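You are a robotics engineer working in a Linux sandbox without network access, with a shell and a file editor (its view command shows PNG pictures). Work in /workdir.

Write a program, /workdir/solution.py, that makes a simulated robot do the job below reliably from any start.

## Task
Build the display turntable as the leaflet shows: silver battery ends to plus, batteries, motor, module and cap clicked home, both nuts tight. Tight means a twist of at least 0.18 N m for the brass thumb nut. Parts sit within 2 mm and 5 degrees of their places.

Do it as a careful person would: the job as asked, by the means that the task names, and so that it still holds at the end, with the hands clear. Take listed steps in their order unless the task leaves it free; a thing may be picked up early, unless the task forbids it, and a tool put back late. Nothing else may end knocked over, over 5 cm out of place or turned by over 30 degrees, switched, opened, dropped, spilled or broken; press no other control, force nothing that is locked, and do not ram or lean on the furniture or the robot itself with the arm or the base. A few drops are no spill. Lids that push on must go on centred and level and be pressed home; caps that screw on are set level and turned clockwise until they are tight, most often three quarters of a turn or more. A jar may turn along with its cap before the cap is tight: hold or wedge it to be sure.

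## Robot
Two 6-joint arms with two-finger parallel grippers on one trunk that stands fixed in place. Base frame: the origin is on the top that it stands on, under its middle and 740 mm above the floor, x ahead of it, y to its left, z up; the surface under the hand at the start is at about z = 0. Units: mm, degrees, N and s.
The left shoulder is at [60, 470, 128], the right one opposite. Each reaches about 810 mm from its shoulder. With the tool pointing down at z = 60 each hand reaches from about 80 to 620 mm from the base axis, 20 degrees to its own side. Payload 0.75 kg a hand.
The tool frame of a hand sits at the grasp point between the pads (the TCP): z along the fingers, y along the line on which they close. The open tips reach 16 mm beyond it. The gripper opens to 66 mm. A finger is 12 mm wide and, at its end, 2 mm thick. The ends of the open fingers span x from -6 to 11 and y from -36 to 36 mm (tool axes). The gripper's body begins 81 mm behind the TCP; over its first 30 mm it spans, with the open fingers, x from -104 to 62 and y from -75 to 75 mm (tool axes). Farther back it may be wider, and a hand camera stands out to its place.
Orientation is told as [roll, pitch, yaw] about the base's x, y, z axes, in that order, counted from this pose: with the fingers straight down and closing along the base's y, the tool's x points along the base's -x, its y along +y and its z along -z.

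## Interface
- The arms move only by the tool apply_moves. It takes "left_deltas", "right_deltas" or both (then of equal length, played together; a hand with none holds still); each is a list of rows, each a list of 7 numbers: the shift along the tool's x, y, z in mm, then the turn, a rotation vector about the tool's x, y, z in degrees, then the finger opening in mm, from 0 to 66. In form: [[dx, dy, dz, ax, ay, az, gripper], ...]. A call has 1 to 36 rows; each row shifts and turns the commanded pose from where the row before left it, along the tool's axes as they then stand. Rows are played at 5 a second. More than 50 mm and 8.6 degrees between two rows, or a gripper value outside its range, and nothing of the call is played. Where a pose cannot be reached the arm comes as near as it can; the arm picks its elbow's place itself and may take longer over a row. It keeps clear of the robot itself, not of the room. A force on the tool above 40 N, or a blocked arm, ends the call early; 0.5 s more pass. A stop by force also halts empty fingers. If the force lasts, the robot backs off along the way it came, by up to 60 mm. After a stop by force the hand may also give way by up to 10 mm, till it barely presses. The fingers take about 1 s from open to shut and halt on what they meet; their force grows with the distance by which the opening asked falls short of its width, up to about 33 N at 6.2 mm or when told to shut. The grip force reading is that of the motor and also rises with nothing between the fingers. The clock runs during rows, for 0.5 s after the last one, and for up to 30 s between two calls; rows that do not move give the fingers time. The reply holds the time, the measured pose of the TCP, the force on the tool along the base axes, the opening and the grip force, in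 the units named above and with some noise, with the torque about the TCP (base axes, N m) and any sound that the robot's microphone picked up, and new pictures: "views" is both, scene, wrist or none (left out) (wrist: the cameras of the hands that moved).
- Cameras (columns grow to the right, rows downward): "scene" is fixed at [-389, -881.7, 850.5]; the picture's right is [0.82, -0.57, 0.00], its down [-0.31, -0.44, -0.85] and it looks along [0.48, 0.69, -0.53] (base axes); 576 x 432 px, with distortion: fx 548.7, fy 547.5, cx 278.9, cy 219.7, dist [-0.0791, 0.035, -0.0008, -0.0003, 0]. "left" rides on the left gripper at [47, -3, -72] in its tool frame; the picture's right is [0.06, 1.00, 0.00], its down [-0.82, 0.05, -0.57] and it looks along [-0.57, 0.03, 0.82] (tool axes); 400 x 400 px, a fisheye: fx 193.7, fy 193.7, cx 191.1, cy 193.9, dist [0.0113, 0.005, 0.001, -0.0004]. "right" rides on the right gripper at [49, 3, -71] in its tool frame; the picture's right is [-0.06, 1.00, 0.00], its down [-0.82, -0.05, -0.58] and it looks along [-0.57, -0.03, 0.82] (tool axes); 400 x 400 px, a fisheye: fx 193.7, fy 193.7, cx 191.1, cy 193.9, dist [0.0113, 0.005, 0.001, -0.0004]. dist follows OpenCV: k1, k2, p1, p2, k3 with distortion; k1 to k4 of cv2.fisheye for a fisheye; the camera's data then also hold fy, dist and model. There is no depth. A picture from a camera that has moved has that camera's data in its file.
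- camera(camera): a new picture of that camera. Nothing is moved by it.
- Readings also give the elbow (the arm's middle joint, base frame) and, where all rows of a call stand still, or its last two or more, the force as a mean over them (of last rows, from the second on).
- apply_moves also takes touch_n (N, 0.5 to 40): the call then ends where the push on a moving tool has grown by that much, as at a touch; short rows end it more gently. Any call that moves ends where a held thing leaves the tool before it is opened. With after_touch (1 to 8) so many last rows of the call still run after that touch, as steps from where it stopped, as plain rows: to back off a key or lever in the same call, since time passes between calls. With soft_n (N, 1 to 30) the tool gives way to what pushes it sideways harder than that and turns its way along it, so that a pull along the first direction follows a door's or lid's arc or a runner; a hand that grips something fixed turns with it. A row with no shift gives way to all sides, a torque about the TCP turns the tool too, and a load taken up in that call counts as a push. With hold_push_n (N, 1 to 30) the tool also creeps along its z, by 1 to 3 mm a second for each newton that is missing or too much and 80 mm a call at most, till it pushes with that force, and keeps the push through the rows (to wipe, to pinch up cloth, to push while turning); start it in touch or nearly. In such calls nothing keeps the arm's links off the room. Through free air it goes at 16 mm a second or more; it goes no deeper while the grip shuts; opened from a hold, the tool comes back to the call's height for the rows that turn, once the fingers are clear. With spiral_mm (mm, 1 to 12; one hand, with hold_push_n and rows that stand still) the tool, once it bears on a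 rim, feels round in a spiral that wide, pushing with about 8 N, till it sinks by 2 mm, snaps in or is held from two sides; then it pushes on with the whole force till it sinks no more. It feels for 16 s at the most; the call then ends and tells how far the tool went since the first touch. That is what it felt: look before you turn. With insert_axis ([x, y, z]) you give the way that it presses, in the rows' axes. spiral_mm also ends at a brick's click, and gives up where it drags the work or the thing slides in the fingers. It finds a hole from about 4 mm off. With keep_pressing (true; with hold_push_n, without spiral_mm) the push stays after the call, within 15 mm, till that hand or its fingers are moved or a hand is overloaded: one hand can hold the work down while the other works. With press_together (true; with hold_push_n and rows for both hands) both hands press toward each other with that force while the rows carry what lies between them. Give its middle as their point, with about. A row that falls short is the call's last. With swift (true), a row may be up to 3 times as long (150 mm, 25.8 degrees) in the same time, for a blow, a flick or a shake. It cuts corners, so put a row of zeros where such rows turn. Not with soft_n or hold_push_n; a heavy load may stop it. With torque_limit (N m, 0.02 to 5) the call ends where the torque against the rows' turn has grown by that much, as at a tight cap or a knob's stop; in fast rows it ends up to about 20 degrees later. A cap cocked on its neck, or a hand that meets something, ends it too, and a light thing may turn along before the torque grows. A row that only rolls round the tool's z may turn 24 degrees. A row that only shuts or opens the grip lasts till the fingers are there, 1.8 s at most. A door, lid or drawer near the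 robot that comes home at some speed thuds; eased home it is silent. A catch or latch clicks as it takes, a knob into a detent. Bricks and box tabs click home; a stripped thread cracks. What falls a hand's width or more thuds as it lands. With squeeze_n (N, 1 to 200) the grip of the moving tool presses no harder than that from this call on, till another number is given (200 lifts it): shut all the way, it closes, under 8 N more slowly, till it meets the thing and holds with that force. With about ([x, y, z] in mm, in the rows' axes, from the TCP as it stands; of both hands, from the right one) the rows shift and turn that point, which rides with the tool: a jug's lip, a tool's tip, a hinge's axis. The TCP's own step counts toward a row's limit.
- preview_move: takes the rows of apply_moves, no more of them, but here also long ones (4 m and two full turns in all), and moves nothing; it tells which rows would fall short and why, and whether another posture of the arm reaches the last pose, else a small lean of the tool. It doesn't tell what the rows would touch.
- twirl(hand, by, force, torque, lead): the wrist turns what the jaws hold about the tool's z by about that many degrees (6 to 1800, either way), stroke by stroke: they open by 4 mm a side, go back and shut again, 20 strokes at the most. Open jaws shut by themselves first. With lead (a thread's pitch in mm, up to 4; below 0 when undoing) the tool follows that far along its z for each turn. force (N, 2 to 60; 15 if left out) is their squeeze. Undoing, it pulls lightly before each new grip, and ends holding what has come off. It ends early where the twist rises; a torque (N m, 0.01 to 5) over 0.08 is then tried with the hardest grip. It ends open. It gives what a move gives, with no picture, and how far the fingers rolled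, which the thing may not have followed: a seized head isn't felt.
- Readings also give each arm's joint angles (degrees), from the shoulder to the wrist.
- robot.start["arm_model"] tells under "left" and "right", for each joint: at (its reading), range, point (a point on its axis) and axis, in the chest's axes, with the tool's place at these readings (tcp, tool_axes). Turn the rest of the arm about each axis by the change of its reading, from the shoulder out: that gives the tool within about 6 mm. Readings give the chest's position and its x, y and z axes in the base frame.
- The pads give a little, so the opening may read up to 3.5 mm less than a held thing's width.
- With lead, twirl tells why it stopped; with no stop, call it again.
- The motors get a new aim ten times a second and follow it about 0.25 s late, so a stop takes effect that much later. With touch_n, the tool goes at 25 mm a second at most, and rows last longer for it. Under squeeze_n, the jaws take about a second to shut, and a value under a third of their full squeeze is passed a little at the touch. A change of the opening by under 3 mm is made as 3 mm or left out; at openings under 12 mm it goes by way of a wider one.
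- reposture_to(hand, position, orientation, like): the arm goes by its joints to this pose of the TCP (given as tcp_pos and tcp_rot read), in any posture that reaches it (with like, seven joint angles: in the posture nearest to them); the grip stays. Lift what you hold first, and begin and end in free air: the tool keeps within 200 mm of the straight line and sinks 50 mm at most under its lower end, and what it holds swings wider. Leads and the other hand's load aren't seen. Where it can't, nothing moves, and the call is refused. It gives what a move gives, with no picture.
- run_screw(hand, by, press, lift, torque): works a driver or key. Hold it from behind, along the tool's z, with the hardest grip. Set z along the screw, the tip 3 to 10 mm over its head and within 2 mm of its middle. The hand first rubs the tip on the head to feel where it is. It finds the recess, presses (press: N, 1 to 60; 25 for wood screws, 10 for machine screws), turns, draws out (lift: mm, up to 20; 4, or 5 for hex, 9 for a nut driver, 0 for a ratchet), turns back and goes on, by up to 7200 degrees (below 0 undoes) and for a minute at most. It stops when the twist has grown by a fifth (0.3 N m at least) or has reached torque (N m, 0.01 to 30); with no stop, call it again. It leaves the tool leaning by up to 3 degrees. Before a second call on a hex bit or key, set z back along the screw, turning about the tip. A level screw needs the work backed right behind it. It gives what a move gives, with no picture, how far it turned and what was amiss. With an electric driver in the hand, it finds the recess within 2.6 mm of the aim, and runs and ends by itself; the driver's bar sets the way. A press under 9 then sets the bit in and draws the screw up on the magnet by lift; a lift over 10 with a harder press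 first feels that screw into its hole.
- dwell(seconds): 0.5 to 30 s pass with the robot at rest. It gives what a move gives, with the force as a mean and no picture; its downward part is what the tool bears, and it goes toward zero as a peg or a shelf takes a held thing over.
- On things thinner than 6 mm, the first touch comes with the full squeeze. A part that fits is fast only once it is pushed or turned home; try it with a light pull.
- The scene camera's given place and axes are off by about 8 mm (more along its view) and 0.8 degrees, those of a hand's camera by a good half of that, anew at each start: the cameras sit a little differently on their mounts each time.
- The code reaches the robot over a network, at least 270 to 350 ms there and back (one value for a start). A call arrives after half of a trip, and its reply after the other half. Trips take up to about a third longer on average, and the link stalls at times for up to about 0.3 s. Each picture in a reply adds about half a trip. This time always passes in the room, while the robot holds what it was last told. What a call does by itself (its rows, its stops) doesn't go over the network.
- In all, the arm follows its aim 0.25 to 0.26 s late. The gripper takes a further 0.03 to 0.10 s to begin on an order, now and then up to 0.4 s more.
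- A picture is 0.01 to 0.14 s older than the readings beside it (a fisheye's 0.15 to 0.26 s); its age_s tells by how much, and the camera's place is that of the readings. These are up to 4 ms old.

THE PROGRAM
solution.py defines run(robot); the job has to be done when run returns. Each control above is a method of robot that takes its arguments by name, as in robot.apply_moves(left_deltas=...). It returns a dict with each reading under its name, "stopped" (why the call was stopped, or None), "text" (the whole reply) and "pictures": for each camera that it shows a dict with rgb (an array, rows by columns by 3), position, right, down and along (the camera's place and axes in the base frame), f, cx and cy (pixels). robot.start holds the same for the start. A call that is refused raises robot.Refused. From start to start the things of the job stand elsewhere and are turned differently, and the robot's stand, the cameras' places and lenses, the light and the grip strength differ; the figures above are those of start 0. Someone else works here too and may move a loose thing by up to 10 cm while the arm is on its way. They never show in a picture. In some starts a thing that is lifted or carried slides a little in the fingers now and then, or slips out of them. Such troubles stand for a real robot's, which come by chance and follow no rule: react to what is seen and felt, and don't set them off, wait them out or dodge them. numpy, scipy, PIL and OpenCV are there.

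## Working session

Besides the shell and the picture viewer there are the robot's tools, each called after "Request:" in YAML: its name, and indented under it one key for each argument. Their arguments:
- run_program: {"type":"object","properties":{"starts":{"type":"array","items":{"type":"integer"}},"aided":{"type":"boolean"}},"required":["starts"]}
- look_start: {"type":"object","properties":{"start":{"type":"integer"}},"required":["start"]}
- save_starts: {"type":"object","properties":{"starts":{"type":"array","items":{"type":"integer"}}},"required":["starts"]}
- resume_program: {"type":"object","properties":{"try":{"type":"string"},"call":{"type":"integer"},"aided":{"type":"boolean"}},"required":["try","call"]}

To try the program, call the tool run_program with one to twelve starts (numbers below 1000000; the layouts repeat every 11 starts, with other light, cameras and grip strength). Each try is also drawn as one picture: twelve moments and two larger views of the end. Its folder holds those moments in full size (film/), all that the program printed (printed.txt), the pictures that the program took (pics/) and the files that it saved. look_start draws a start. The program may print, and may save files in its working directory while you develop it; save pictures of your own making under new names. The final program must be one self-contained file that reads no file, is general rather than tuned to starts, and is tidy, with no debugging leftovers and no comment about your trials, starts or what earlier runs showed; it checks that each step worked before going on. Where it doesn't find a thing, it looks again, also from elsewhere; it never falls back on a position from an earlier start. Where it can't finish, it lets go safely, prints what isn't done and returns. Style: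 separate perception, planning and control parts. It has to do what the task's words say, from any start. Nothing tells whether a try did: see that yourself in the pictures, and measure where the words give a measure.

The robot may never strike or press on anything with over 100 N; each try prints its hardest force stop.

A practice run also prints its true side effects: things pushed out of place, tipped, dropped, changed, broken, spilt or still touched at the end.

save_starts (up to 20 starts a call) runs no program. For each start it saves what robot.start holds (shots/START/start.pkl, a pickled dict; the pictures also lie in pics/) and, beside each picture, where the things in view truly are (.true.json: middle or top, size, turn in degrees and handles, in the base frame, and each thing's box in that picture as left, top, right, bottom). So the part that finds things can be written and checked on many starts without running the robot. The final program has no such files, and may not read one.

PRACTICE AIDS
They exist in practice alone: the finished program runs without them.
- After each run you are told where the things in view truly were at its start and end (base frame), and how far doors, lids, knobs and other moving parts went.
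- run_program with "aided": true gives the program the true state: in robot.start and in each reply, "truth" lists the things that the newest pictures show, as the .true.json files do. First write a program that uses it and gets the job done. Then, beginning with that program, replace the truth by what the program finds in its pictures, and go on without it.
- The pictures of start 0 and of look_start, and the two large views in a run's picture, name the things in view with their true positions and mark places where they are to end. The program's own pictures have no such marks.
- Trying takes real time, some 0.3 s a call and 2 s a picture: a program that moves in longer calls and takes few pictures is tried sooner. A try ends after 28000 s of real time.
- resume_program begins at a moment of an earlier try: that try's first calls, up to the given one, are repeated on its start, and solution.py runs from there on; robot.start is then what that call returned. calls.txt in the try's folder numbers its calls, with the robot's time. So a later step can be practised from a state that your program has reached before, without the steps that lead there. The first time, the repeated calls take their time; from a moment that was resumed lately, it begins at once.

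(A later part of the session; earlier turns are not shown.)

View /workdir/pics/a.png

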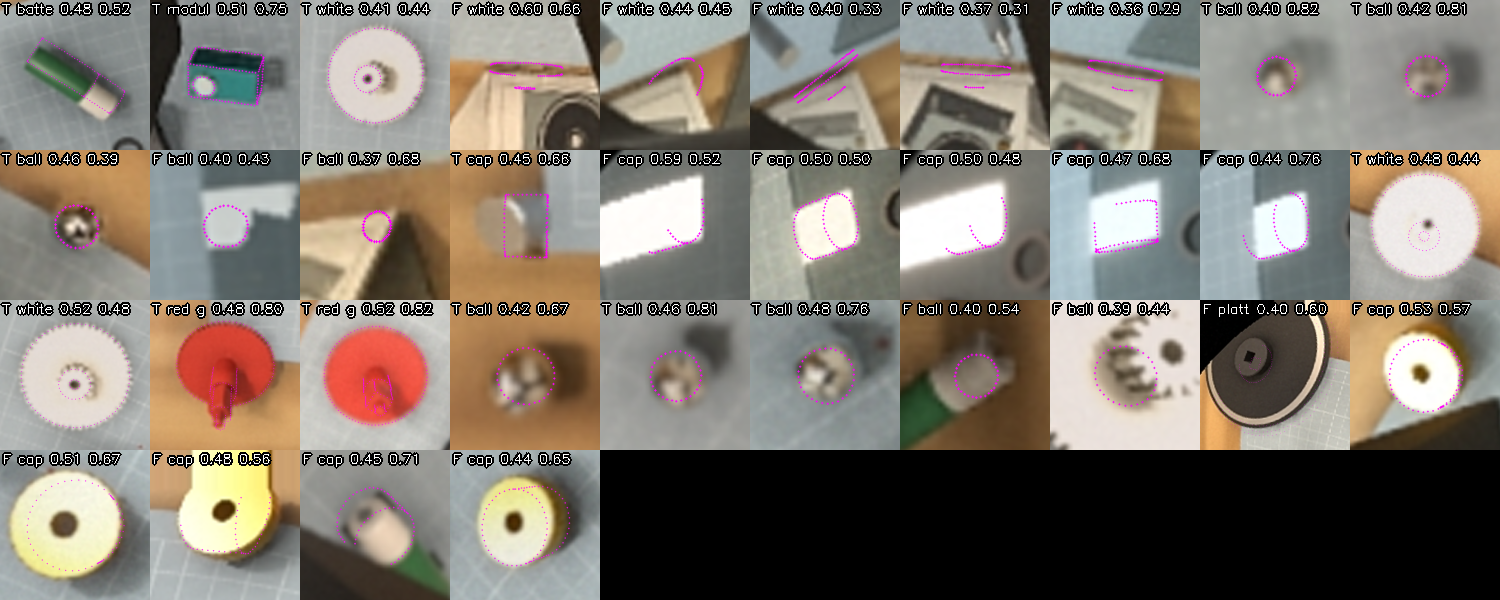

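```bash
cd /workdir; ls; wc -l src/*.py dev/*.py; cat src/00_head.py src/05_log.py src/10_geometry.py src/15_chain.py
```

```text
build.py
dev
pics
runs
shots
solution.py
src
start0
    17 src/00_head.py
     8 src/05_log.py
   309 src/10_geometry.py
    79 src/15_chain.py
   136 src/20_kit.py
   309 src/30_perception.py
   218 src/40_planning.py
   135 src/45_finding.py
   208 src/50_control.py
    27 dev/ba.py
    34 dev/ba2.py
    33 dev/cam.py
    24 dev/data.py
    51 dev/kin.py
  1435 dev/lib.py
    44 dev/m_base.py
    73 dev/m_close.py
    88 dev/m_collect.py
    21 dev/m_e1.py
    34 dev/m_e2.py
    23 dev/m_e3.py
    18 dev/m_e4.py
    56 dev/m_e5.py
    26 dev/m_e6.py
    29 dev/m_e7.py
    63 dev/m_steer.py
    88 dev/m_x.py
    14 dev/plot.py
    22 dev/rec.py
     4 dev/recal.py
    19 dev/t1.py
    17 dev/t10.py
    13 dev/t11.py
    13 dev/t12.py
    10 dev/t13.py
    10 dev/t14.py
     8 dev/t15.py
    16 dev/t16.py
    46 dev/t17.py
    12 dev/t18.py
    32 dev/t19.py
    20 dev/t2.py
    41 dev/t20.py
    12 dev/t21.py
    13 dev/t22.py
    14 dev/t23.py
     9 dev/t24.py
    14 dev/t25.py
    17 dev/t26.py
    12 dev/t27.py
    12 dev/t28.py
    17 dev/t3.py
    31 dev/t30.py
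    15 dev/t31.py
    14 dev/t32.py
    17 dev/t33.py
    11 dev/t34.py
    23 dev/t35.py
    26 dev/t36.py
    12 dev/t37.py
    34 dev/t4.py
    36 dev/t5.py
    28 dev/t6.py
    10 dev/t7.py
    72 dev/t8.py
    72 dev/t9.py
    66 dev/tools.py
   106 dev/v0.py
  4576 total
"""Builds the display turntable."""

import itertools
from dataclasses import dataclass, field
from functools import cached_property, lru_cache

import cv2
import numpy as np
from scipy.spatial.transform import Rotation


class Trouble(Exception):
    """A step did not work out."""


class OutOfReach(Trouble):
    """An arm cannot take a pose."""
_LOG = []


def log(*words):
    np.set_printoptions(precision=2, suppress=True, linewidth=200)
    if not _LOG:
        _LOG.append(open("out.txt", "w"))
    print(*(f"{w:.2f}" if isinstance(w, float) else w for w in words), file=_LOG[0], flush=True)
# =====================================================================================
# Geometry (mm, degrees; a pose is a 4 x 4 matrix)
# =====================================================================================

X, Y, Z = np.eye(3)
RAD = np.pi / 180
POINTING_DOWN = np.diag([-1.0, 1.0, -1.0])


def unit(v):
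    v = np.asarray(v, float)
    return v / (np.linalg.norm(v, axis=-1, keepdims=True) + 1e-12)


def length(v):
    return float(np.linalg.norm(v))


def ramp(values, none, full):
    return np.clip((values - none) / (full - none), 0, 1)


def wrap(angle, period=360.0):
    return (angle + period / 2) % period - period / 2


def turn(vector):
    """Rotation matrix of a rotation vector."""
    return cv2.Rodrigues(np.asarray(vector, float) * RAD)[0]


def turn_of(matrix):
    """Rotation vector of a rotation matrix."""
    return Rotation.from_matrix(matrix).as_rotvec(degrees=True)


def turn_between(a, b):
    """The smallest rotation that takes direction a to direction b."""
    axis = np.cross(a, b)
    if length(axis) < 1e-9:
        axis = np.cross(a, X if abs(unit(a)[0]) < 0.9 else Y)
    return turn(unit(axis) * angle_between(a, b))


def angle_between(a, b):
    return float(np.arctan2(length(np.cross(a, b)), np.dot(a, b)) / RAD)


def heading(v):
    return float(np.arctan2(v[1], v[0]) / RAD)


def pose(rotation=np.eye(3), position=(0, 0, 0)):
    matrix = np.eye(4)
    matrix[:3, :3], matrix[:3, 3] = rotation, position
    return matrix


def shift(x, y, z):
    return pose(position=(x, y, z))


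def spin(angle):
    return pose(turn(Z * angle))


def pitch(angle):
    return pose(turn(Y * angle))


def moved(frame, vector):
    return pose(frame[:3, :3], frame[:3, 3] + vector)


def inverse(frame):
    return pose(frame[:3, :3].T, -frame[:3, :3].T @ frame[:3, 3])


def carry(frame, points):
    return np.asarray(points, float) @ frame[:3, :3].T + frame[:3, 3]


def nudge(step):
    """Pose of a six-vector: a shift, then a rotation vector."""
    return pose(turn(step[3:]), step[:3])


def gap(a, b):
    """The six-vector that leads from pose a to pose b, in a's axes."""
    relative = inverse(a) @ b
    return np.r_[relative[:3, 3], turn_of(relative[:3, :3])]


def tilt_of(frame):
    return angle_between(frame[:3, 2], Z)


def circle(count):
    angles = np.arange(count) * 2 * np.pi / count
    return np.c_[np.cos(angles), np.sin(angles), np.zeros(count)]


class Solid:
    """An upright rod, a box or a ball.

    `edges` names the edges that show well in pictures: t(op), s(ide), b(ottom); with o only
    those that lie on the outline. A solid without height is a mark on a face.
    """

    def __init__(self, kind, x, y, low, high, size, edges, clear=False):
        self.kind, self.edges, self.clear = kind, edges, clear
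        self.centre = np.array([x, y, (low + high) / 2], float)
        self.half = np.array([size[0] / 2, size[1] / 2, max((high - low) / 2, 0.01)])
        self.is_mark = high == low

    def rims(self, spacing):
        """Points on the sharp edges: rows of (point, tangent, one face normal, the other)."""
        rows = []
        if self.kind == "rod":
            out = circle(int(np.clip(2 * np.pi * self.half[0] / spacing, 12, 90)))
            for letter, up in (("t", Z), ("b", -Z)):
                if letter in self.edges:
                    rows += [(self.centre + self.half * (n + up), np.cross(Z, n), up, n)
                             for n in out]
        elif self.kind == "box":
            for along, across, up in ((X, Y, Z), (Y, X, Z), (Z, X, Y)):
                reach = self.half @ along
                count = int(np.clip(2 * reach / spacing, 2, 45))
                places = np.linspace(-1, 1, count) * max(reach - 1.2, reach / 2)
                for a, b in itertools.product((1, -1), repeat=2):
                    if ("s" if along is Z else "t" if b > 0 else "b") in self.edges:
                        start = self.centre + self.half * (a * across + b * up)
                        rows += [(start + s * along, along, b * up, a * across) for s in places]
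        return np.array(rows).reshape(-1, 4, 3)

    def flanks(self, eye, spacing):
        """Points where the rounded surface turns away from the eye, in the same form."""
        to_eye, radius = eye - self.centre, self.half[0]
        if self.kind == "ball":
            sine = min(radius / length(to_eye), 0.99)
            ring = circle(32) @ turn_between(Z, to_eye).T
            out = ring * np.sqrt(1 - sine ** 2) + unit(to_eye) * sine
            return np.stack([self.centre + radius * out, np.cross(unit(to_eye), ring), out, out], 1)
        distance = length(to_eye[:2])
        if self.kind != "rod" or "s" not in self.edges or distance < 1.5 * radius:
            return np.zeros((0, 4, 3))
        count = max(2, int(2 * self.half[2] / spacing))
        heights = np.linspace(-1, 1, count)[:, None] * (self.half[2] - 0.8) * Z
        angles = heading(to_eye) * RAD + np.array([1, -1]) * np.arccos(radius / distance)
        out = np.repeat(np.c_[np.cos(angles), np.sin(angles), [0, 0]], count, axis=0)
        points = self.centre + radius * out + np.tile(heights, (2, 1))
        return np.stack([points, np.broadcast_to(Z, out.shape), out, out], 1)

    def skin(self):
        """A few points that span the solid."""
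        count = int(np.clip(self.half[0] * 0.8, 8, 32))
        if self.kind == "box":
            ring = circle(8 * (count // 8))
            ring /= abs(ring).max(1, keepdims=True)
        else:
            ring = circle(count)
        return np.vstack([self.centre + self.half * (ring + up) for up in (Z, -Z)])


def rod(diameter, low, high, at=(0, 0), edges="tsb"):
    return Solid("rod", *at, low, high, (diameter, diameter), edges)


def box(size, low, high, at=(0, 0), edges="tsb", clear=False):
    return Solid("box", *at, low, high, size, edges, clear)


class Shape:
    """A rigid set of solids; `grain` is the blur in mm that evens out its teeth."""

    def __init__(self, solids, spacing=1.5, grain=0.0):
        self.solids, self.spacing, self.grain = solids, spacing, grain
        rims = [solid.rims(spacing) for solid in solids]
        self.rims = np.concatenate(rims)
        self.rim_owner = np.repeat(np.arange(len(solids)), [len(r) for r in rims])
        self.is_mark = np.array([s.is_mark for s in solids])
        self.outline_only = np.array(["o" in s.edges for s in solids])
        self.bodies = np.flatnonzero(~self.is_mark)
        self.centres = np.array([s.centre for s in solids])[self.bodies, None]
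        self.halves = np.array([s.half for s in solids])[self.bodies, None]
        self.round_axes = np.array([[s.kind != "box", s.kind != "box", s.kind == "ball"]
                                    for s in solids])[self.bodies, None]
        self.opaque = np.array([not s.clear for s in solids])[self.bodies, None]
        self.skin = np.vstack([solids[k].skin() for k in self.bodies])

    def contour(self, eye):
        """Edge points seen from the eye: points, tangents, outward directions, solids."""
        front = np.einsum("nfk,nk->nf", self.rims[:, 2:], eye - self.rims[:, 0]) > 0
        seen = np.where(self.outline_only[self.rim_owner], front[:, 0] ^ front[:, 1],
                        front[:, 0] | (front[:, 1] & ~self.is_mark[self.rim_owner]))
        flanks = [solid.flanks(eye, self.spacing) for solid in self.solids]
        rows = np.concatenate([self.rims[seen]] + flanks)
        owner = np.r_[self.rim_owner[seen],
                      np.repeat(np.arange(len(flanks)), [len(f) for f in flanks])]
        entry = self.entries(eye, rows[:, 0], 0.3)
        entry[self.bodies[:, None] == owner] = np.inf
        free = entry.min(0) > 1 - 2.0 / np.linalg.norm(rows[:, 0] - eye, axis=1)
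        rows, owner = rows[free], owner[free]
        outward = rows[:, 3] + rows[:, 2] * ~self.is_mark[owner, None]
        return rows[:, 0], rows[:, 1], outward, owner

    def entries(self, eye, points, margin=0.0):
        """For each body, the share of the way from the eye to each point where it is met."""
        half = self.halves + margin
        start, way = (eye - self.centres) / half, (points - eye) / half
        way = np.where(abs(way) < 1e-9, 1e-9, way)
        one, other = (-1 - start) / way, (1 - start) / way
        enter, leave = np.minimum(one, other).max(-1), np.maximum(one, other).min(-1)
        start, way = start * self.round_axes, way * self.round_axes
        a, b = (way * way).sum(-1) + 1e-12, (way * start).sum(-1)
        root = np.sqrt(np.maximum(b * b - a * ((start * start).sum(-1) - 1), 0))
        enter, leave = np.maximum(enter, (-b - root) / a), np.minimum(leave, (root - b) / a)
        return np.where((leave > enter) & (leave > 0) & self.opaque, enter, np.inf)

    def hides(self, eye, points, margin):
        entry = self.entries(eye, points, margin).min(0)
        return entry < 1 - 2.0 * margin / np.linalg.norm(points - eye, axis=1)

    def distance(self, points):
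        """Signed distance of each point from the shape."""
        offset = abs(points - self.centres)
        radial = np.linalg.norm(offset * self.round_axes, axis=-1, keepdims=True)
        excess = np.where(self.round_axes, [0, -1e3, -1e3] + radial, offset) - self.halves
        outside = np.linalg.norm(np.maximum(excess, 0), axis=-1)
        return (outside + np.minimum(excess.max(-1), 0)).min(0)


class LaidShape:
    """A shape laid on its side: its z points along x, at that height over the ground."""

    def __init__(self, shape, height):
        self.shape, self.grain = shape, shape.grain
        self.frame = shift(0, 0, height) @ pitch(90)
        self.back = inverse(self.frame)
        self.skin = carry(self.frame, shape.skin)

    def contour(self, eye):
        points, tangents, outward, owner = self.shape.contour(carry(self.back, eye))
        axes = self.frame[:3, :3].T
        return carry(self.frame, points), tangents @ axes, outward @ axes, owner

    def hides(self, eye, points, margin):
        return self.shape.hides(carry(self.back, eye), carry(self.back, points), margin)

    def distance(self, points):
        return self.shape.distance(carry(self.back, points))


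class Fingers:
    """The two wedge-shaped fingers, in the tool's frame."""

    # Cross-sections: z, least and greatest x, and inner and outer y beyond half the opening.
    SECTIONS = np.array([[16.0, -1.6, 8.6, -0.1, 1.5],
                         [-24.0, -16.7, 16.2, 4.2, 19.5],
                         [-48.0, -23.0, 29.0, 3.5, 27.0],
                         [-70.0, -24.0, 29.0, 3.0, 29.0]])
    TIP_Z, TIP_X = 16.0, 3.5
    grain = 0.0

    def __init__(self, opening):
        self.opening = opening

    def section(self, z):
        table = self.SECTIONS[::-1]
        low_x, high_x, inner, outer = (np.interp(z, table[:, 0], table[:, k]) for k in range(1, 5))
        return low_x, high_x, inner + self.opening / 2, outer + self.opening / 2

    def hides(self, eye, points, margin):
        z = np.r_[np.arange(16.0 + margin / 2, -24, -1.5), np.arange(-24.0, -70, -1.5)][:, None]
        low_x, high_x, inner, outer = self.section(z)
        way = points - eye
        share = (z - eye[2]) / np.where(abs(way[:, 2]) < 1e-6, 1e-6, way[:, 2])
        x, y = eye[0] + share * way[:, 0], abs(eye[1] + share * way[:, 1])
        grow = margin * np.clip(share, 0.4, 1)
        inside = (x > low_x - grow) & (x < high_x + grow) & (y > inner - grow) & (y < outer + grow)
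        return (inside & (share > 0) & (share < 1)).any(0)

    def contour(self, eye):
        """The outline of the fingers' ends, in the form that Shape.contour gives."""
        rows = []
        for side in (1, -1):
            corners = np.array([(x, side * y, z) for z in self.SECTIONS[:2, 0]
                                for x in self.section(z)[:2] for y in self.section(z)[2:]])
            seen = corners - eye
            hull = cv2.convexHull(np.float32(seen[:, :2] / seen[:, 2:]), returnPoints=False).ravel()
            for a, b in zip(hull, np.roll(hull, 1)):
                edge = corners[b] - corners[a]
                if min(a, b) < 4 and length(edge) > 5:
                    shares = np.linspace(0.1, 0.9 if length(edge) < 20 else 0.8, 14)
                    points = corners[a] + (shares if a < 4 else 1 - shares)[:, None] * edge
                    rows += [(p, unit(edge), p - corners.mean(0)) for p in points]
        rows = np.array(rows)
        return rows[:, 0], rows[:, 1], rows[:, 2], np.zeros(len(rows), int)

    def surface(self):
        """Points on the fingers, for clearance checks."""
        points = []
        for z in np.r_[np.arange(16.0, -10, -4), np.arange(-14.0, -71, -7)]:
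            low_x, high_x, inner, outer = self.section(z)
            xs, ys = (np.linspace(a, b, int((b - a) / 7) + 2)
                      for a, b in ((min(low_x, -5), high_x), (inner, outer)))
            points += [(x, side * y, z) for side in (1, -1) for x in xs for y in ys
                       if x in xs[[0, -1]] or y in ys[[0, -1]]]
        return np.array(points)
JOINTS = [0, 1, 3, 4, 5, 6]


class Chain:
    """An arm's kinematics."""

    def __init__(self, start, side):
        model = start["arm_model"][side]
        chest = np.array(start["chest position"], float)
        self.rest = np.array(model["at"], float)[JOINTS]
        self.limits = np.array(model["range"], float)[JOINTS]
        self.points = np.array(model["point"], float)[JOINTS] + chest
        self.axes = unit(np.array(model["axis"], float)[JOINTS])
        self.tool = pose(Rotation.from_matrix(np.array(model["tool_axes"]).T).as_matrix(),
                         np.array(model["tcp"]) + chest)
        self.base = np.eye(4)
        self.clockwise = np.eye(6)[5] * np.sign(self.axes[5] @ self.tool[:3, 2])
        self.wrist = carry(inverse(self.tool), self.points[4])
        self.span = length(self.points[2] - self.shoulder) + length(self.points[4] - self.points[2])

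    @property
    def shoulder(self):
        return self.points[1]

    def relocate(self, change):
        """Corrects where the arm stands."""
        self.base, self.tool = change @ self.base, change @ self.tool
        self.points, self.axes = carry(change, self.points), self.axes @ change[:3, :3].T

    def links(self, joints):
        """The joints' axes and points, and the tool's pose."""
        rotation, offset = np.eye(3), np.zeros(3)
        axes, points = np.empty((6, 3)), np.empty((6, 3))
        for k in range(6):
            axes[k], points[k] = rotation @ self.axes[k], rotation @ self.points[k] + offset
            rotation = rotation @ turn(self.axes[k] * (joints[k] - self.rest[k]))
            offset = points[k] - rotation @ self.points[k]
        return axes, points, pose(rotation, offset) @ self.tool

    def forward(self, joints):
        return self.links(joints)[2]

    def jacobian(self, joints, point=(0, 0, 0)):
        """Shift of a point of the tool, and the tool's turn, per degree of each joint."""
        axes, points, tool = self.links(joints)
        return np.vstack([np.cross(axes, carry(tool, point) - points).T * RAD, axes.T]), tool

    def elbow_corners(self, joints):
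        """The outer corners of the bent upper arm."""
        axes, points, _ = self.links(joints)
        upward = turn(axes[1] * -12.2) @ unit(points[2] - points[1])
        return points[1] + 317 * upward + np.outer((70, -70), axes[1])

    def stretch(self, frame):
        """The share of its full length that the arm needs for that pose."""
        return length(carry(frame, self.wrist) - self.shoulder) / self.span

    def inverse(self, frame, seed=None):
        """Joint angles for a pose, or None if it is out of reach."""
        if self.stretch(frame) > 0.998:
            return None
        joints = self._seed(frame) if seed is None else np.array(seed, float)
        for _ in range(25):
            jacobian, tool = self.jacobian(joints)
            error = np.r_[frame[:3, 3] - tool[:3, 3], turn_of(frame[:3, :3] @ tool[:3, :3].T)]
            if abs(error).max() < 2e-3:
                joints[5] = wrap(joints[5]) if seed is None else joints[5]
                return joints
            step = np.linalg.lstsq(jacobian, error, rcond=None)[0]
            joints = joints + step * min(1.0, 25 / abs(step).max())
        return None

    def _seed(self, frame):
        bearing = heading(carry(frame, self.wrist) - self.shoulder)
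        joints = np.array([bearing * self.axes[0, 2], 15.0, 85.0, 0.0, 80.0, 0.0])
        axes, _, tool = self.links(joints)
        level = turn_between(frame[:3, 2], tool[:3, 2]) @ frame[:3, 0]
        joints[5] = np.arctan2(np.cross(tool[:3, 0], level) @ axes[5], tool[:3, 0] @ level) / RAD
        return joints
```

```bash
cd /workdir; cat src/20_kit.py src/30_perception.py
```

```text
# =====================================================================================
# The kit: its parts, and their places as the leaflet shows them
# =====================================================================================

BOARD_TOP = 10.0
BOARD_SIZE = np.array([300.0, 800.0])
DECK = 19.0
POST_TOP = 68.0
STUD_TOP = 83.0
STUDS = [(-58.0, 78.0), (58.0, -78.0)]
HOLDERS = [(18.0, 61.1), (-20.0, 61.1)]
SOCKET = (54.0, 19.8)
MOTOR_RING = (-36.2, -10.0)
SHAFTS = {"white": (-28.45, -40.05, 39.0), "yellow": (-1.0, -54.55, 44.0),
          "blue": (18.0, -30.0, 49.0), "red": (0.0, 0.0, 54.0)}
PIN_LENGTH = 16.0


def chassis_shape():
    paint = DECK + 0.15
    solids = [box((150.3, 190.4), 13, 18.2, edges="tsbo"),
              box((22.6, 36.3), paint, paint, SOCKET, "t"),
              box((18.6, 32.3), paint, paint, SOCKET, "t"),
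              rod(8.9, paint, paint, (SOCKET[0], SOCKET[1] - 8.1), "t"),
              rod(32, DECK, DECK + 6, MOTOR_RING, "")]
    for x, y in HOLDERS:
        solids += [box((8.7, 8.7), paint, paint, (x, 26.6), "t"),
                   box((12.8, 52), DECK, 22.6, (x, y), "")]
        solids += [box((14.6, 3), DECK, 35, (x, y + end), "tso") for end in (27.8, -27.8)]
        solids += [box((21, 6.3), DECK, 30.2, (x, y + end), "") for end in (18, -18)]
    for x, y, top in SHAFTS.values():
        solids += [rod(8.8, DECK, top, (x, y)), rod(4, top, top + PIN_LENGTH, (x, y), "")]
    for x, y in itertools.product((58, -58), (78, -78)):
        solids.append(rod(11.75, DECK, POST_TOP, (x, y), "ts"))
    solids += [rod(6, POST_TOP, STUD_TOP, at, "") for at in STUDS]
    return Shape(solids, spacing=2.5)


CHASSIS = chassis_shape()

PLATE_TOP = POST_TOP + 4
SEATS = 50.0 * circle(12)[[3, 7, 11], :2]
PLATE_HOLES = [(78.0, 58.0), (-78.0, -58.0)]


def plate_shape():
    solids = [box((190, 150), 0, 3, edges="tbo", clear=True), rod(40, 3, 14.5, edges="tb"),
              rod(16, 14.5, 14.5, edges="t")]
    solids += [rod(19.6, 3, 6, at, "t") for at in SEATS] + [rod(14, 6, 6, at, "t") for at in SEATS]
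    return Shape(solids, spacing=2.5)


def ring(radius, height):
    return radius * circle(8) + height * Z


@dataclass(frozen=True, eq=False)
class Kind:
    """A kind of part. Its frame stands at the middle of its underside."""
    name: str
    shape: Shape
    spots: dict           # points of it by their paint; it is searched for by the first paint
    patch: float          # radius of the patch of that paint
    width: float          # between the jaws
    tips: float           # height of the fingertips when it is gripped
    guide: float          # height over its seat at which it meets what it goes on
    least_score: float = 0.35
    clicks: bool = False
    symmetry: int = 24    # in so many turns it fits its seat
    grip_turns: int = 24  # in so many turns it can be gripped

    @property
    def paint(self):
        return next(iter(self.spots))

    @property
    def patch_middle(self):
        return np.mean(self.spots[self.paint], 0)

    @property
    def is_round(self):
        return self.symmetry > 1


def gear(paint, diameter, name):
    shape = Shape([rod(diameter, 0, 3.8, edges="tbo"), rod(13, 3.8, 14, edges="t"),
                   rod(4.2, 14, 14, edges="t")], grain=1.0)
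    return Kind(name, shape, {paint: ring(16, 3.8)}, 24, 13, 5.5, PIN_LENGTH)


BATTERY = Kind(
    "battery", LaidShape(Shape([rod(14, -24.3, 8.8), rod(14, 8.8, 24.4, edges="ts")]), 7),
    {"green": [(-18, 0, 7), (-8, 0, 7), (2, 0, 7)], "pale": [(15, 0, 7), (19, 0, 7)]},
    10, 14, 3.6, 8, clicks=True, symmetry=1, grip_turns=2)
MODULE = Kind(
    "module", Shape([box((31.7, 17.7), 0, 14.6), rod(9.9, 14.6, 17.5, (8, 0), "t")]),
    {"teal": [(x, y, 12) for x in (-10, -3) for y in (-4, 4)], "pale": [(8, 0, 17.5)]},
    13, 18, 4.5, 7, clicks=True, symmetry=1, grip_turns=2)
MOTOR = Kind(
    "motor", Shape([rod(24.6, 0, 18), rod(14.2, 18, 25, edges="t")]),
    {"yellow": ring(3.5, 25), "pale": ring(10, 18)}, 7, 25, 8, 7, clicks=True)
WHITE = gear("pale", 47.8, "white gear")
YELLOW = gear("yellow", 47.5, "yellow gear")
BLUE = gear("blue", 49.35, "blue gear")
RED = Kind(
    "red gear", Shape([rod(56.6, 0, 3.6, edges="tbo"), rod(13.6, 3.6, 31, edges="ts"),
                       box((8.8, 8.8), 31, 48.7, edges="ts"), rod(4.2, 48.7, 58, edges="ts")], grain=0.5),
    {"red": ring(19, 3.6)}, 28, 14, 15, PIN_LENGTH)
PLATE = Kind(
    "top plate", plate_shape(), {"black": ring(14, 14.5)}, 20, 40, 4.5, STUD_TOP - POST_TOP, symmetry=1)
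NUT = Kind(
    "nut", Shape([rod(25.5, 4.2, 13), rod(6.6, 13, 13, edges="t"), rod(14, 0, 4.2, edges="")]),
    {"yellow": ring(8, 13)}, 13, 26, 4.0, STUD_TOP - PLATE_TOP)
BALL = Kind(
    "ball", Shape([Solid("ball", 0, 0, 1.75, 12.25, (10.5, 10.5), "")]),
    {"pale": ring(2, 7)}, 5.5, 14, 3.8, 4)
PLATTER = Kind(
    "platter", Shape([rod(139.7, 0, 5, edges="tbo"), rod(131.8, 5, 5, edges="t"),
                      rod(119.6, 5, 5, edges="t"), rod(34.3, 5, 16.5, edges="t"),
                      box((10.1, 10.1), 16.5, 16.5, edges="t")], spacing=2.0),
    {"black": ring(42, 5), "pale": ring(63, 5)}, 60, 34, 6.5, 18, symmetry=4)
CAP = Kind("cap", Shape([rod(21, 0, 13.5)]), {"pale": ring(5, 13.5)}, 11, 22, 4.0, 10, clicks=True)

PLATE_SEAT = shift(0, 0, PLATE_TOP - 3) @ spin(-90)
LEAFLET = [
    *((BATTERY, shift(x, y, 22.6) @ spin(-90)) for x, y in HOLDERS),
    (MODULE, shift(*SOCKET, DECK) @ spin(-90)),
    (MOTOR, shift(*MOTOR_RING, DECK)),
    *((kind, shift(x, y, top + 1))
      for kind, (x, y, top) in zip((WHITE, YELLOW, BLUE, RED), SHAFTS.values())),
    (PLATE, PLATE_SEAT),
    *((NUT, shift(x, y, PLATE_TOP)) for x, y in STUDS),
    *((BALL, PLATE_SEAT @ shift(x, y, 3)) for x, y in SEATS),
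    (PLATTER, shift(0, 0, PLATE_TOP + 14)),
    (CAP, shift(0, 0, PLATE_TOP + 30.5)),
]
# =====================================================================================
# Perception
# =====================================================================================

# Hues as log(red / green) + i log(blue / green), counted from the mat's; with the least
# share of its full hue at which a paint is taken for itself.
GREY, WOOD = 0.09 - 0.09j, 0.29 - 0.42j
HUES = {"green": (-0.43 - 0.44j, 0.25), "teal": (-0.7 - 0.04j, 0.22), "blue": (-0.29 + 0.44j, 0.3),
        "red": (1.0 - 0.18j, 0.3), "yellow": (0.3 - 1.1j, 0.55)}


def camera_pose(shot):
    axes = np.array([shot["right"], shot["down"], shot["along"]], float).T
    return pose(Rotation.from_matrix(axes).as_matrix(), shot["position"])


class Picture:
    """A picture of a hand's fisheye camera, with where the hand was."""

    def __init__(self, shot, joints, opening, calibration):
        self.rgb = np.asarray(shot["rgb"])
        self.focal = np.array([shot["f"], shot.get("fy", shot["f"])])
        self.middle = np.array([shot["cx"], shot["cy"]])
        self.bend = np.r_[np.asarray(shot["dist"], float)[3::-1], 1.0]
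        self.joints, self.fingers, self._slopes = joints, Fingers(opening), {}
        self.calibration = calibration
        self.locate(calibration)

    def locate(self, calibration):
        self.hand = calibration.hand(self.joints)
        self.camera = self.hand @ calibration.mount
        self.eye = self.camera[:3, 3]

    def pixels(self, points):
        """Pixels of points that are given in the camera's frame."""
        radius = np.hypot(points[..., 0], points[..., 1])
        angle = np.arctan2(radius, points[..., 2])
        scale = angle * np.polyval(self.bend, angle ** 2) / np.maximum(radius, 1e-9)
        return self.middle + self.focal * points[..., :2] * scale[..., None]

    def project(self, points):
        return self.pixels(carry(inverse(self.camera), points))

    def rays(self, pixels):
        flat = (np.asarray(pixels, float) - self.middle) / self.focal
        bent = angle = np.linalg.norm(flat, axis=-1, keepdims=True)
        for _ in range(5):
            angle = bent / np.polyval(self.bend, angle ** 2)
        rays = np.concatenate([unit(flat) * np.sin(angle), np.cos(angle)], -1)
        return rays @ self.camera[:3, :3].T

    def at_height(self, pixels, height):
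        rays = self.rays(pixels)
        return self.eye + rays * (height - self.eye[2]) / np.minimum(rays[..., 2:], -1e-3)

    def in_frame(self, pixels):
        size = np.array(self.rgb.shape[1::-1])
        inside = ((pixels > 3) & (pixels < size - 4)).all(-1) & (pixels[..., 1] < 0.85 * size[1])
        return inside & (np.linalg.norm(pixels - self.middle, axis=-1) < 200)

    @cached_property
    def clear(self):
        """One where the picture shows the scene, and not the fingers or the lens's rim."""
        grid = np.stack(np.meshgrid(np.arange(1, 400, 4), np.arange(1, 400, 4)), -1) + 0.5
        far = self.eye + 500 * self.rays(grid.reshape(-1, 2))
        back = inverse(self.hand)
        hidden = self.fingers.hides(carry(back, self.eye), carry(back, far), 4.0)
        clear = self.in_frame(grid) & ~hidden.reshape(grid.shape[:2])
        return cv2.resize(np.uint8(clear), self.rgb.shape[1::-1], interpolation=cv2.INTER_NEAREST)

    def plan(self, centre, size, height, scale):
        """A grid on a level plane, with rows along x, and its pixels."""
        axes = [centre[k] + (np.arange(int(size[k] / scale)) + 0.5) * scale - size[k] / 2
                for k in range(2)]
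        points = np.stack([*np.meshgrid(*axes, indexing="ij"),
                           np.full((len(axes[0]), len(axes[1])), float(height))], -1)
        return points, np.float32(self.project(points))

    def paint(self, name, pixels):
        """How much these pixels, given in rows, look like a paint: from 0 to 1."""
        rgb = cv2.remap(self.rgb, np.float32(pixels), None, cv2.INTER_LINEAR).astype(np.float32)
        tone = np.log(rgb + 4) - np.float32(self.calibration.mat_tone)
        hue = (tone[..., 0] - tone[..., 1]) + 1j * (tone[..., 2] - tone[..., 1])
        if name in HUES:
            full, least = HUES[name]
            share = (hue - GREY) / (full - GREY)
            return ramp(share.real, least, least + 0.15) * ramp(abs(np.angle(share)), 0.52, 0.32)
        share = hue / WOOD
        grey = ramp(share.real, 0.07, 0.18) * ramp(share.real, 0.8, 0.5) * ramp(abs(share.imag), 0.3, 0.18)
        if name == "black":
            return grey * ramp(tone.mean(-1), 0.0, -0.3) * ramp(share.imag, -0.03, 0.05)
        return np.maximum(grey * ramp(tone.mean(-1), -1.0, -0.65), ramp(rgb.min(-1), 215, 240))

    def shows(self, pixels):
        return cv2.remap(self.clear, np.float32(pixels), None, cv2.INTER_NEAREST) > 0

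    def slopes(self, blur):
        """Gradients of the linear light, and the gain that turns them into grey levels."""
        if blur not in self._slopes:
            light = cv2.GaussianBlur((self.rgb.astype(np.float32) / 255) ** 2.2, (0, 0), blur)
            level = cv2.GaussianBlur(light, (0, 0), 1.0).mean(2) + 0.005
            self._slopes[blur] = (cv2.Scharr(light, -1, 1, 0) / 32, cv2.Scharr(light, -1, 0, 1) / 32,
                                  255 / 2.2 * level ** (1 / 2.2 - 1) * np.hypot(1, blur - 0.5))
        return self._slopes[blur]

    def edges_near(self, pixels, normals, reach, blur):
        """For each pixel, how far along its normal an edge lies, and how sure that is."""
        steps = np.arange(-int(5 * max(reach, 1)), int(5 * max(reach, 1)) + 1) * 0.5
        line = np.float32(pixels[:, None] + steps[:, None] * normals[:, None])
        dx, dy, gain = (cv2.remap(layer, line, None, cv2.INTER_CUBIC) for layer in self.slopes(blur))
        nx, ny = np.float32(normals[:, None, :1]), np.float32(normals[:, None, 1:])
        across = np.linalg.norm(dx * nx + dy * ny, axis=2)
        along = np.linalg.norm(dy * nx - dx * ny, axis=2)
        before, here, after = across[:, :-2], across[:, 1:-1], across[:, 2:]
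        peak = (here > before) & (here >= after)
        place = steps[1:-1] + peak * 0.25 * (before - after) / np.minimum(
            before - 2 * here + after, -1e-9)
        strength = np.maximum(((across - 1.5 * along) * gain)[:, 1:-1] - 2, 0)
        weight = peak * strength / (strength + 6) * np.exp(-0.5 * (place / reach) ** 2)
        total = weight.sum(1)
        return (weight * place).sum(1) / (total + 1e-9), total / (total + 0.2)


@dataclass
class Fit:
    """A shape's pose as found in pictures."""
    pose: np.ndarray
    score: float
    information: np.ndarray
    points: int


def visible_contour(shape, frame, picture, hiders):
    """The edge points of a shape at that pose which the picture can show."""
    contour = shape.contour(carry(inverse(frame), picture.eye))
    points = carry(frame, contour[0])
    seen = picture.in_frame(picture.project(points))
    if not isinstance(shape, Fingers):
        for hider, place in [(picture.fingers, picture.hand), *hiders]:
            back = inverse(place)
            seen[seen] = ~hider.hides(carry(back, picture.eye), carry(back, points[seen]), 1.2)
    return [column[seen] for column in contour]


def edge_equations(contour, frame, picture, reach, grain=0.0):
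    """Offsets of the picture's edges from the contour, their weights and their Jacobian."""
    points, tangents = contour[:2]
    to_camera = inverse(picture.camera) @ frame
    local = carry(to_camera, points)
    pixels = picture.pixels(local)
    slopes = np.stack([picture.pixels(local + 0.1 * axis) - pixels
                       for axis in to_camera[:3, :3].T], -1) * 10
    along = unit(np.einsum("nij,nj->ni", slopes, tangents))
    normals = np.c_[-along[:, 1], along[:, 0]]
    blur = max(0.5, round(2 * grain * picture.focal[0] / length(local.mean(0))) / 2)
    offsets, weights = picture.edges_near(pixels, normals, reach, blur)
    pull = np.einsum("ni,nij->nj", normals, slopes)
    return offsets, weights, np.c_[pull, np.cross(points, pull) * RAD]


def fit_shape(shape, guess, pictures, spread, reaches=(3, 2, 1.4, 1, 0.8), hiders=(), start=None):
    """Moves a shape from a guess onto the edges in the pictures.

    `spread` is how far the guess may be off, along and about its own axes.
    """
    frame = guess if start is None else start
    prior = np.diag(1 / np.square(spread, dtype=float))
    information, found = np.zeros((6, 6)), np.zeros(0)
    for reach in reaches:
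        contours = [(visible_contour(shape, frame, p, hiders), p) for p in pictures]
        contours = [(contour, p) for contour, p in contours if len(contour[0]) > 5]
        if not contours:
            return Fit(frame, 0.0, np.zeros((6, 6)), 0)
        for _ in range(2):
            offsets, found, jacobian = map(np.concatenate, zip(
                *(edge_equations(contour, frame, p, reach, shape.grain) for contour, p in contours)))
            weighted = jacobian.T * found / max(reach, 1) ** 2
            information = weighted @ jacobian
            back = np.kron(np.eye(2), frame[:3, :3].T @ guess[:3, :3])
            step = np.linalg.solve(information + back @ prior @ back.T,
                                   weighted @ offsets - back @ prior @ gap(guess, frame))
            frame = frame @ nudge(step)
    return Fit(frame, float(found.mean()), information, len(found))


def chassis_guesses(picture):
    """Rough poses of the chassis: a dark deck in a pale surround, with a teal socket."""
    scale = 2.5
    points, pixels = picture.plan((350, 20), (560, 760), DECK, scale)
    rgb, clear = cv2.remap(picture.rgb, pixels, None, cv2.INTER_LINEAR), picture.shows(pixels)
    if clear.sum() < 2000:
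        return []
    tone = np.log(rgb.astype(np.float32) + 8)
    bright = tone.mean(2)
    dark = np.clip((np.percentile(bright[clear], 70) - 0.22 - bright) / 0.15, -1, 1) * clear
    teal = tone[..., 1] - tone[..., 0]
    teal = cv2.GaussianBlur(np.clip((teal - cv2.medianBlur(np.uint8(np.clip(
        teal * 100 + 128, 0, 255)), 15) / np.float32(100) + 1.28) / 0.15, 0, 1) * clear, (0, 0), 3)
    grid = np.stack(np.meshgrid(*[(np.arange(121) - 60) * scale] * 2, indexing="ij"), -1)
    guesses = []
    for yaw in range(0, 360, 8):
        local = grid @ turn(Z * yaw)[:2, :2]
        beyond = (abs(local) - (75, 95)).max(-1)
        deck = np.float32((beyond < 0) & (beyond > -35)) - ((beyond > 0) & (beyond < 25))
        socket = np.float32((abs(local - (53, 19.5)) < (12, 18)).all(-1))
        score = (cv2.filter2D(np.float32(dark), -1, deck / abs(deck).sum())
                 + 2 * cv2.filter2D(np.float32(teal), -1, socket / socket.sum()))
        best = np.unravel_index(score.argmax(), score.shape)
        guesses.append((score[best], shift(*points[best][:2], 0) @ spin(yaw)))
    return [guess for _, guess in sorted(guesses, key=lambda item: -item[0])[:4]]


def search_chassis(picture, guesses):
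    """The best fit of the chassis from rough guesses, or None."""
    fits = []
    for guess in guesses:
        for step in ((0, 0), (8, 0), (-8, 0), (0, 8), (0, -8)):
            fits.append(fit_shape(CHASSIS, guess @ shift(*step, 0), [picture], (30, 30, 10, 4, 4, 8),
                                  (7, 5, 4, 3, 2, 1.4, 1, 0.8)))
            if fits[-1].score > 0.62 and fits[-1].points > 250:
                return fits[-1]
    best = max(fits, key=lambda fit: fit.score * (fit.points > 250), default=None)
    return best if best and best.score > 0.5 and best.points > 250 else None


def commonest_tone(tones):
    hues = tones - tones.mean(1, keepdims=True)
    usual = np.median(hues, 0)
    for spread in (0.1, 0.05, 0.03, 0.03):
        weights = np.exp(-0.5 * np.square((hues - usual) / spread).sum(1)) + 1e-12
        usual = weights @ hues / weights.sum()
    return weights @ tones / weights.sum()


class Calibration:
    """What an arm's readings are off by, learnt from pictures of the chassis and the fingers.

    The unknowns are the six joints' zeros, the camera's seat, and the chassis's x, y and yaw.
    """

    SPREAD = np.array([0.01, 1.0, 1.0, 3, 3, 3, 4, 4, 4, 0.4, 0.4, 0.4, 1e3, 1e3, 1e2])

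    def __init__(self, chain, mount):
        self.chain, self.given_mount = chain, mount
        self.chassis_views, self.finger_views, self.mat_samples = [], [], []
        self.mat_tone = None
        self.adopt(np.zeros(15))

    def adopt(self, values):
        self.values = values
        self.zeros = values[:6]
        self.mount = self.given_mount @ nudge(values[6:12])
        self.chassis = shift(values[12], values[13], 0) @ spin(values[14])

    def hand(self, joints):
        return self.chain.forward(joints + self.zeros)

    @staticmethod
    def _whitener(fit, noise):
        """Weights for a fit's six-vector, given noise that the picture knows nothing of."""
        cover = np.linalg.inv(fit.information + 1e-6 * np.eye(6)) + np.diag(np.square(noise))
        return np.linalg.cholesky(np.linalg.inv(cover)).T

    def add_chassis(self, picture, fit):
        if not self.chassis_views:
            self.adopt(np.r_[self.values[:12], fit.pose[:2, 3], heading(fit.pose[:3, 0])])
        self.chassis_views.append((picture.joints, inverse(picture.camera) @ fit.pose,
                                   self._whitener(fit, [0.2] * 3 + [0.06] * 3)))
        grid = itertools.product(np.linspace(-140, 140, 29), np.linspace(-300, 300, 61), [BOARD_TOP])
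        around = [point for point in grid if abs(point[0]) > 90 or abs(point[1]) > 110]
        pixels = np.float32(picture.project(carry(fit.pose, around))[None])
        colours = cv2.remap(picture.rgb, pixels, None, cv2.INTER_LINEAR)[picture.shows(pixels)]
        self.mat_samples.append(np.log(colours + 4.0))
        self.mat_tone = commonest_tone(np.vstack(self.mat_samples))

    def add_fingers(self, picture, fit):
        self.finger_views.append((inverse(picture.camera) @ fit.pose,
                                  self._whitener(fit, [0.3] * 3 + [0.3] * 3)))

    def solve(self):
        def residuals(values):
            self.adopt(values)
            parts = [values / self.SPREAD]
            for joints, seen, weights in self.chassis_views:
                parts.append(weights @ gap(self.hand(joints) @ self.mount @ seen, self.chassis))
            for seen, weights in self.finger_views:
                parts.append(weights @ gap(self.mount @ seen, np.eye(4)))
            return np.concatenate(parts)

        values = self.values
        for round_ in range(4):
            errors = residuals(values)
            slopes = np.stack([residuals(values + 1e-3 * way) - errors
                               for way in np.eye(len(values))], 1) / 1e-3
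            weights = np.ones(len(errors))
            for _ in range(4 if round_ else 1):
                step = -np.linalg.solve(slopes.T * weights @ slopes, slopes.T * weights @ errors)
                weights[len(values):] = 1 / (1 + ((errors + slopes @ step)[len(values):] / 3) ** 2)
            values = values + step
        self.adopt(values)


def find_fingers(picture):
    """Where the fingers truly are before the camera, or None."""
    starts = [picture.hand @ shift(x, y, 0) for x in (0, 4, -4) for y in (0, 4, -4)]
    fits = [fit_shape(picture.fingers, picture.hand, [picture], (5, 5, 5, 0.5, 0.5, 0.5),
                      (6, 4, 3, 2, 1.4, 1), start=start) for start in starts]
    best = max(fits, key=lambda fit: fit.score)
    return best if best.score > 0.5 else None
```

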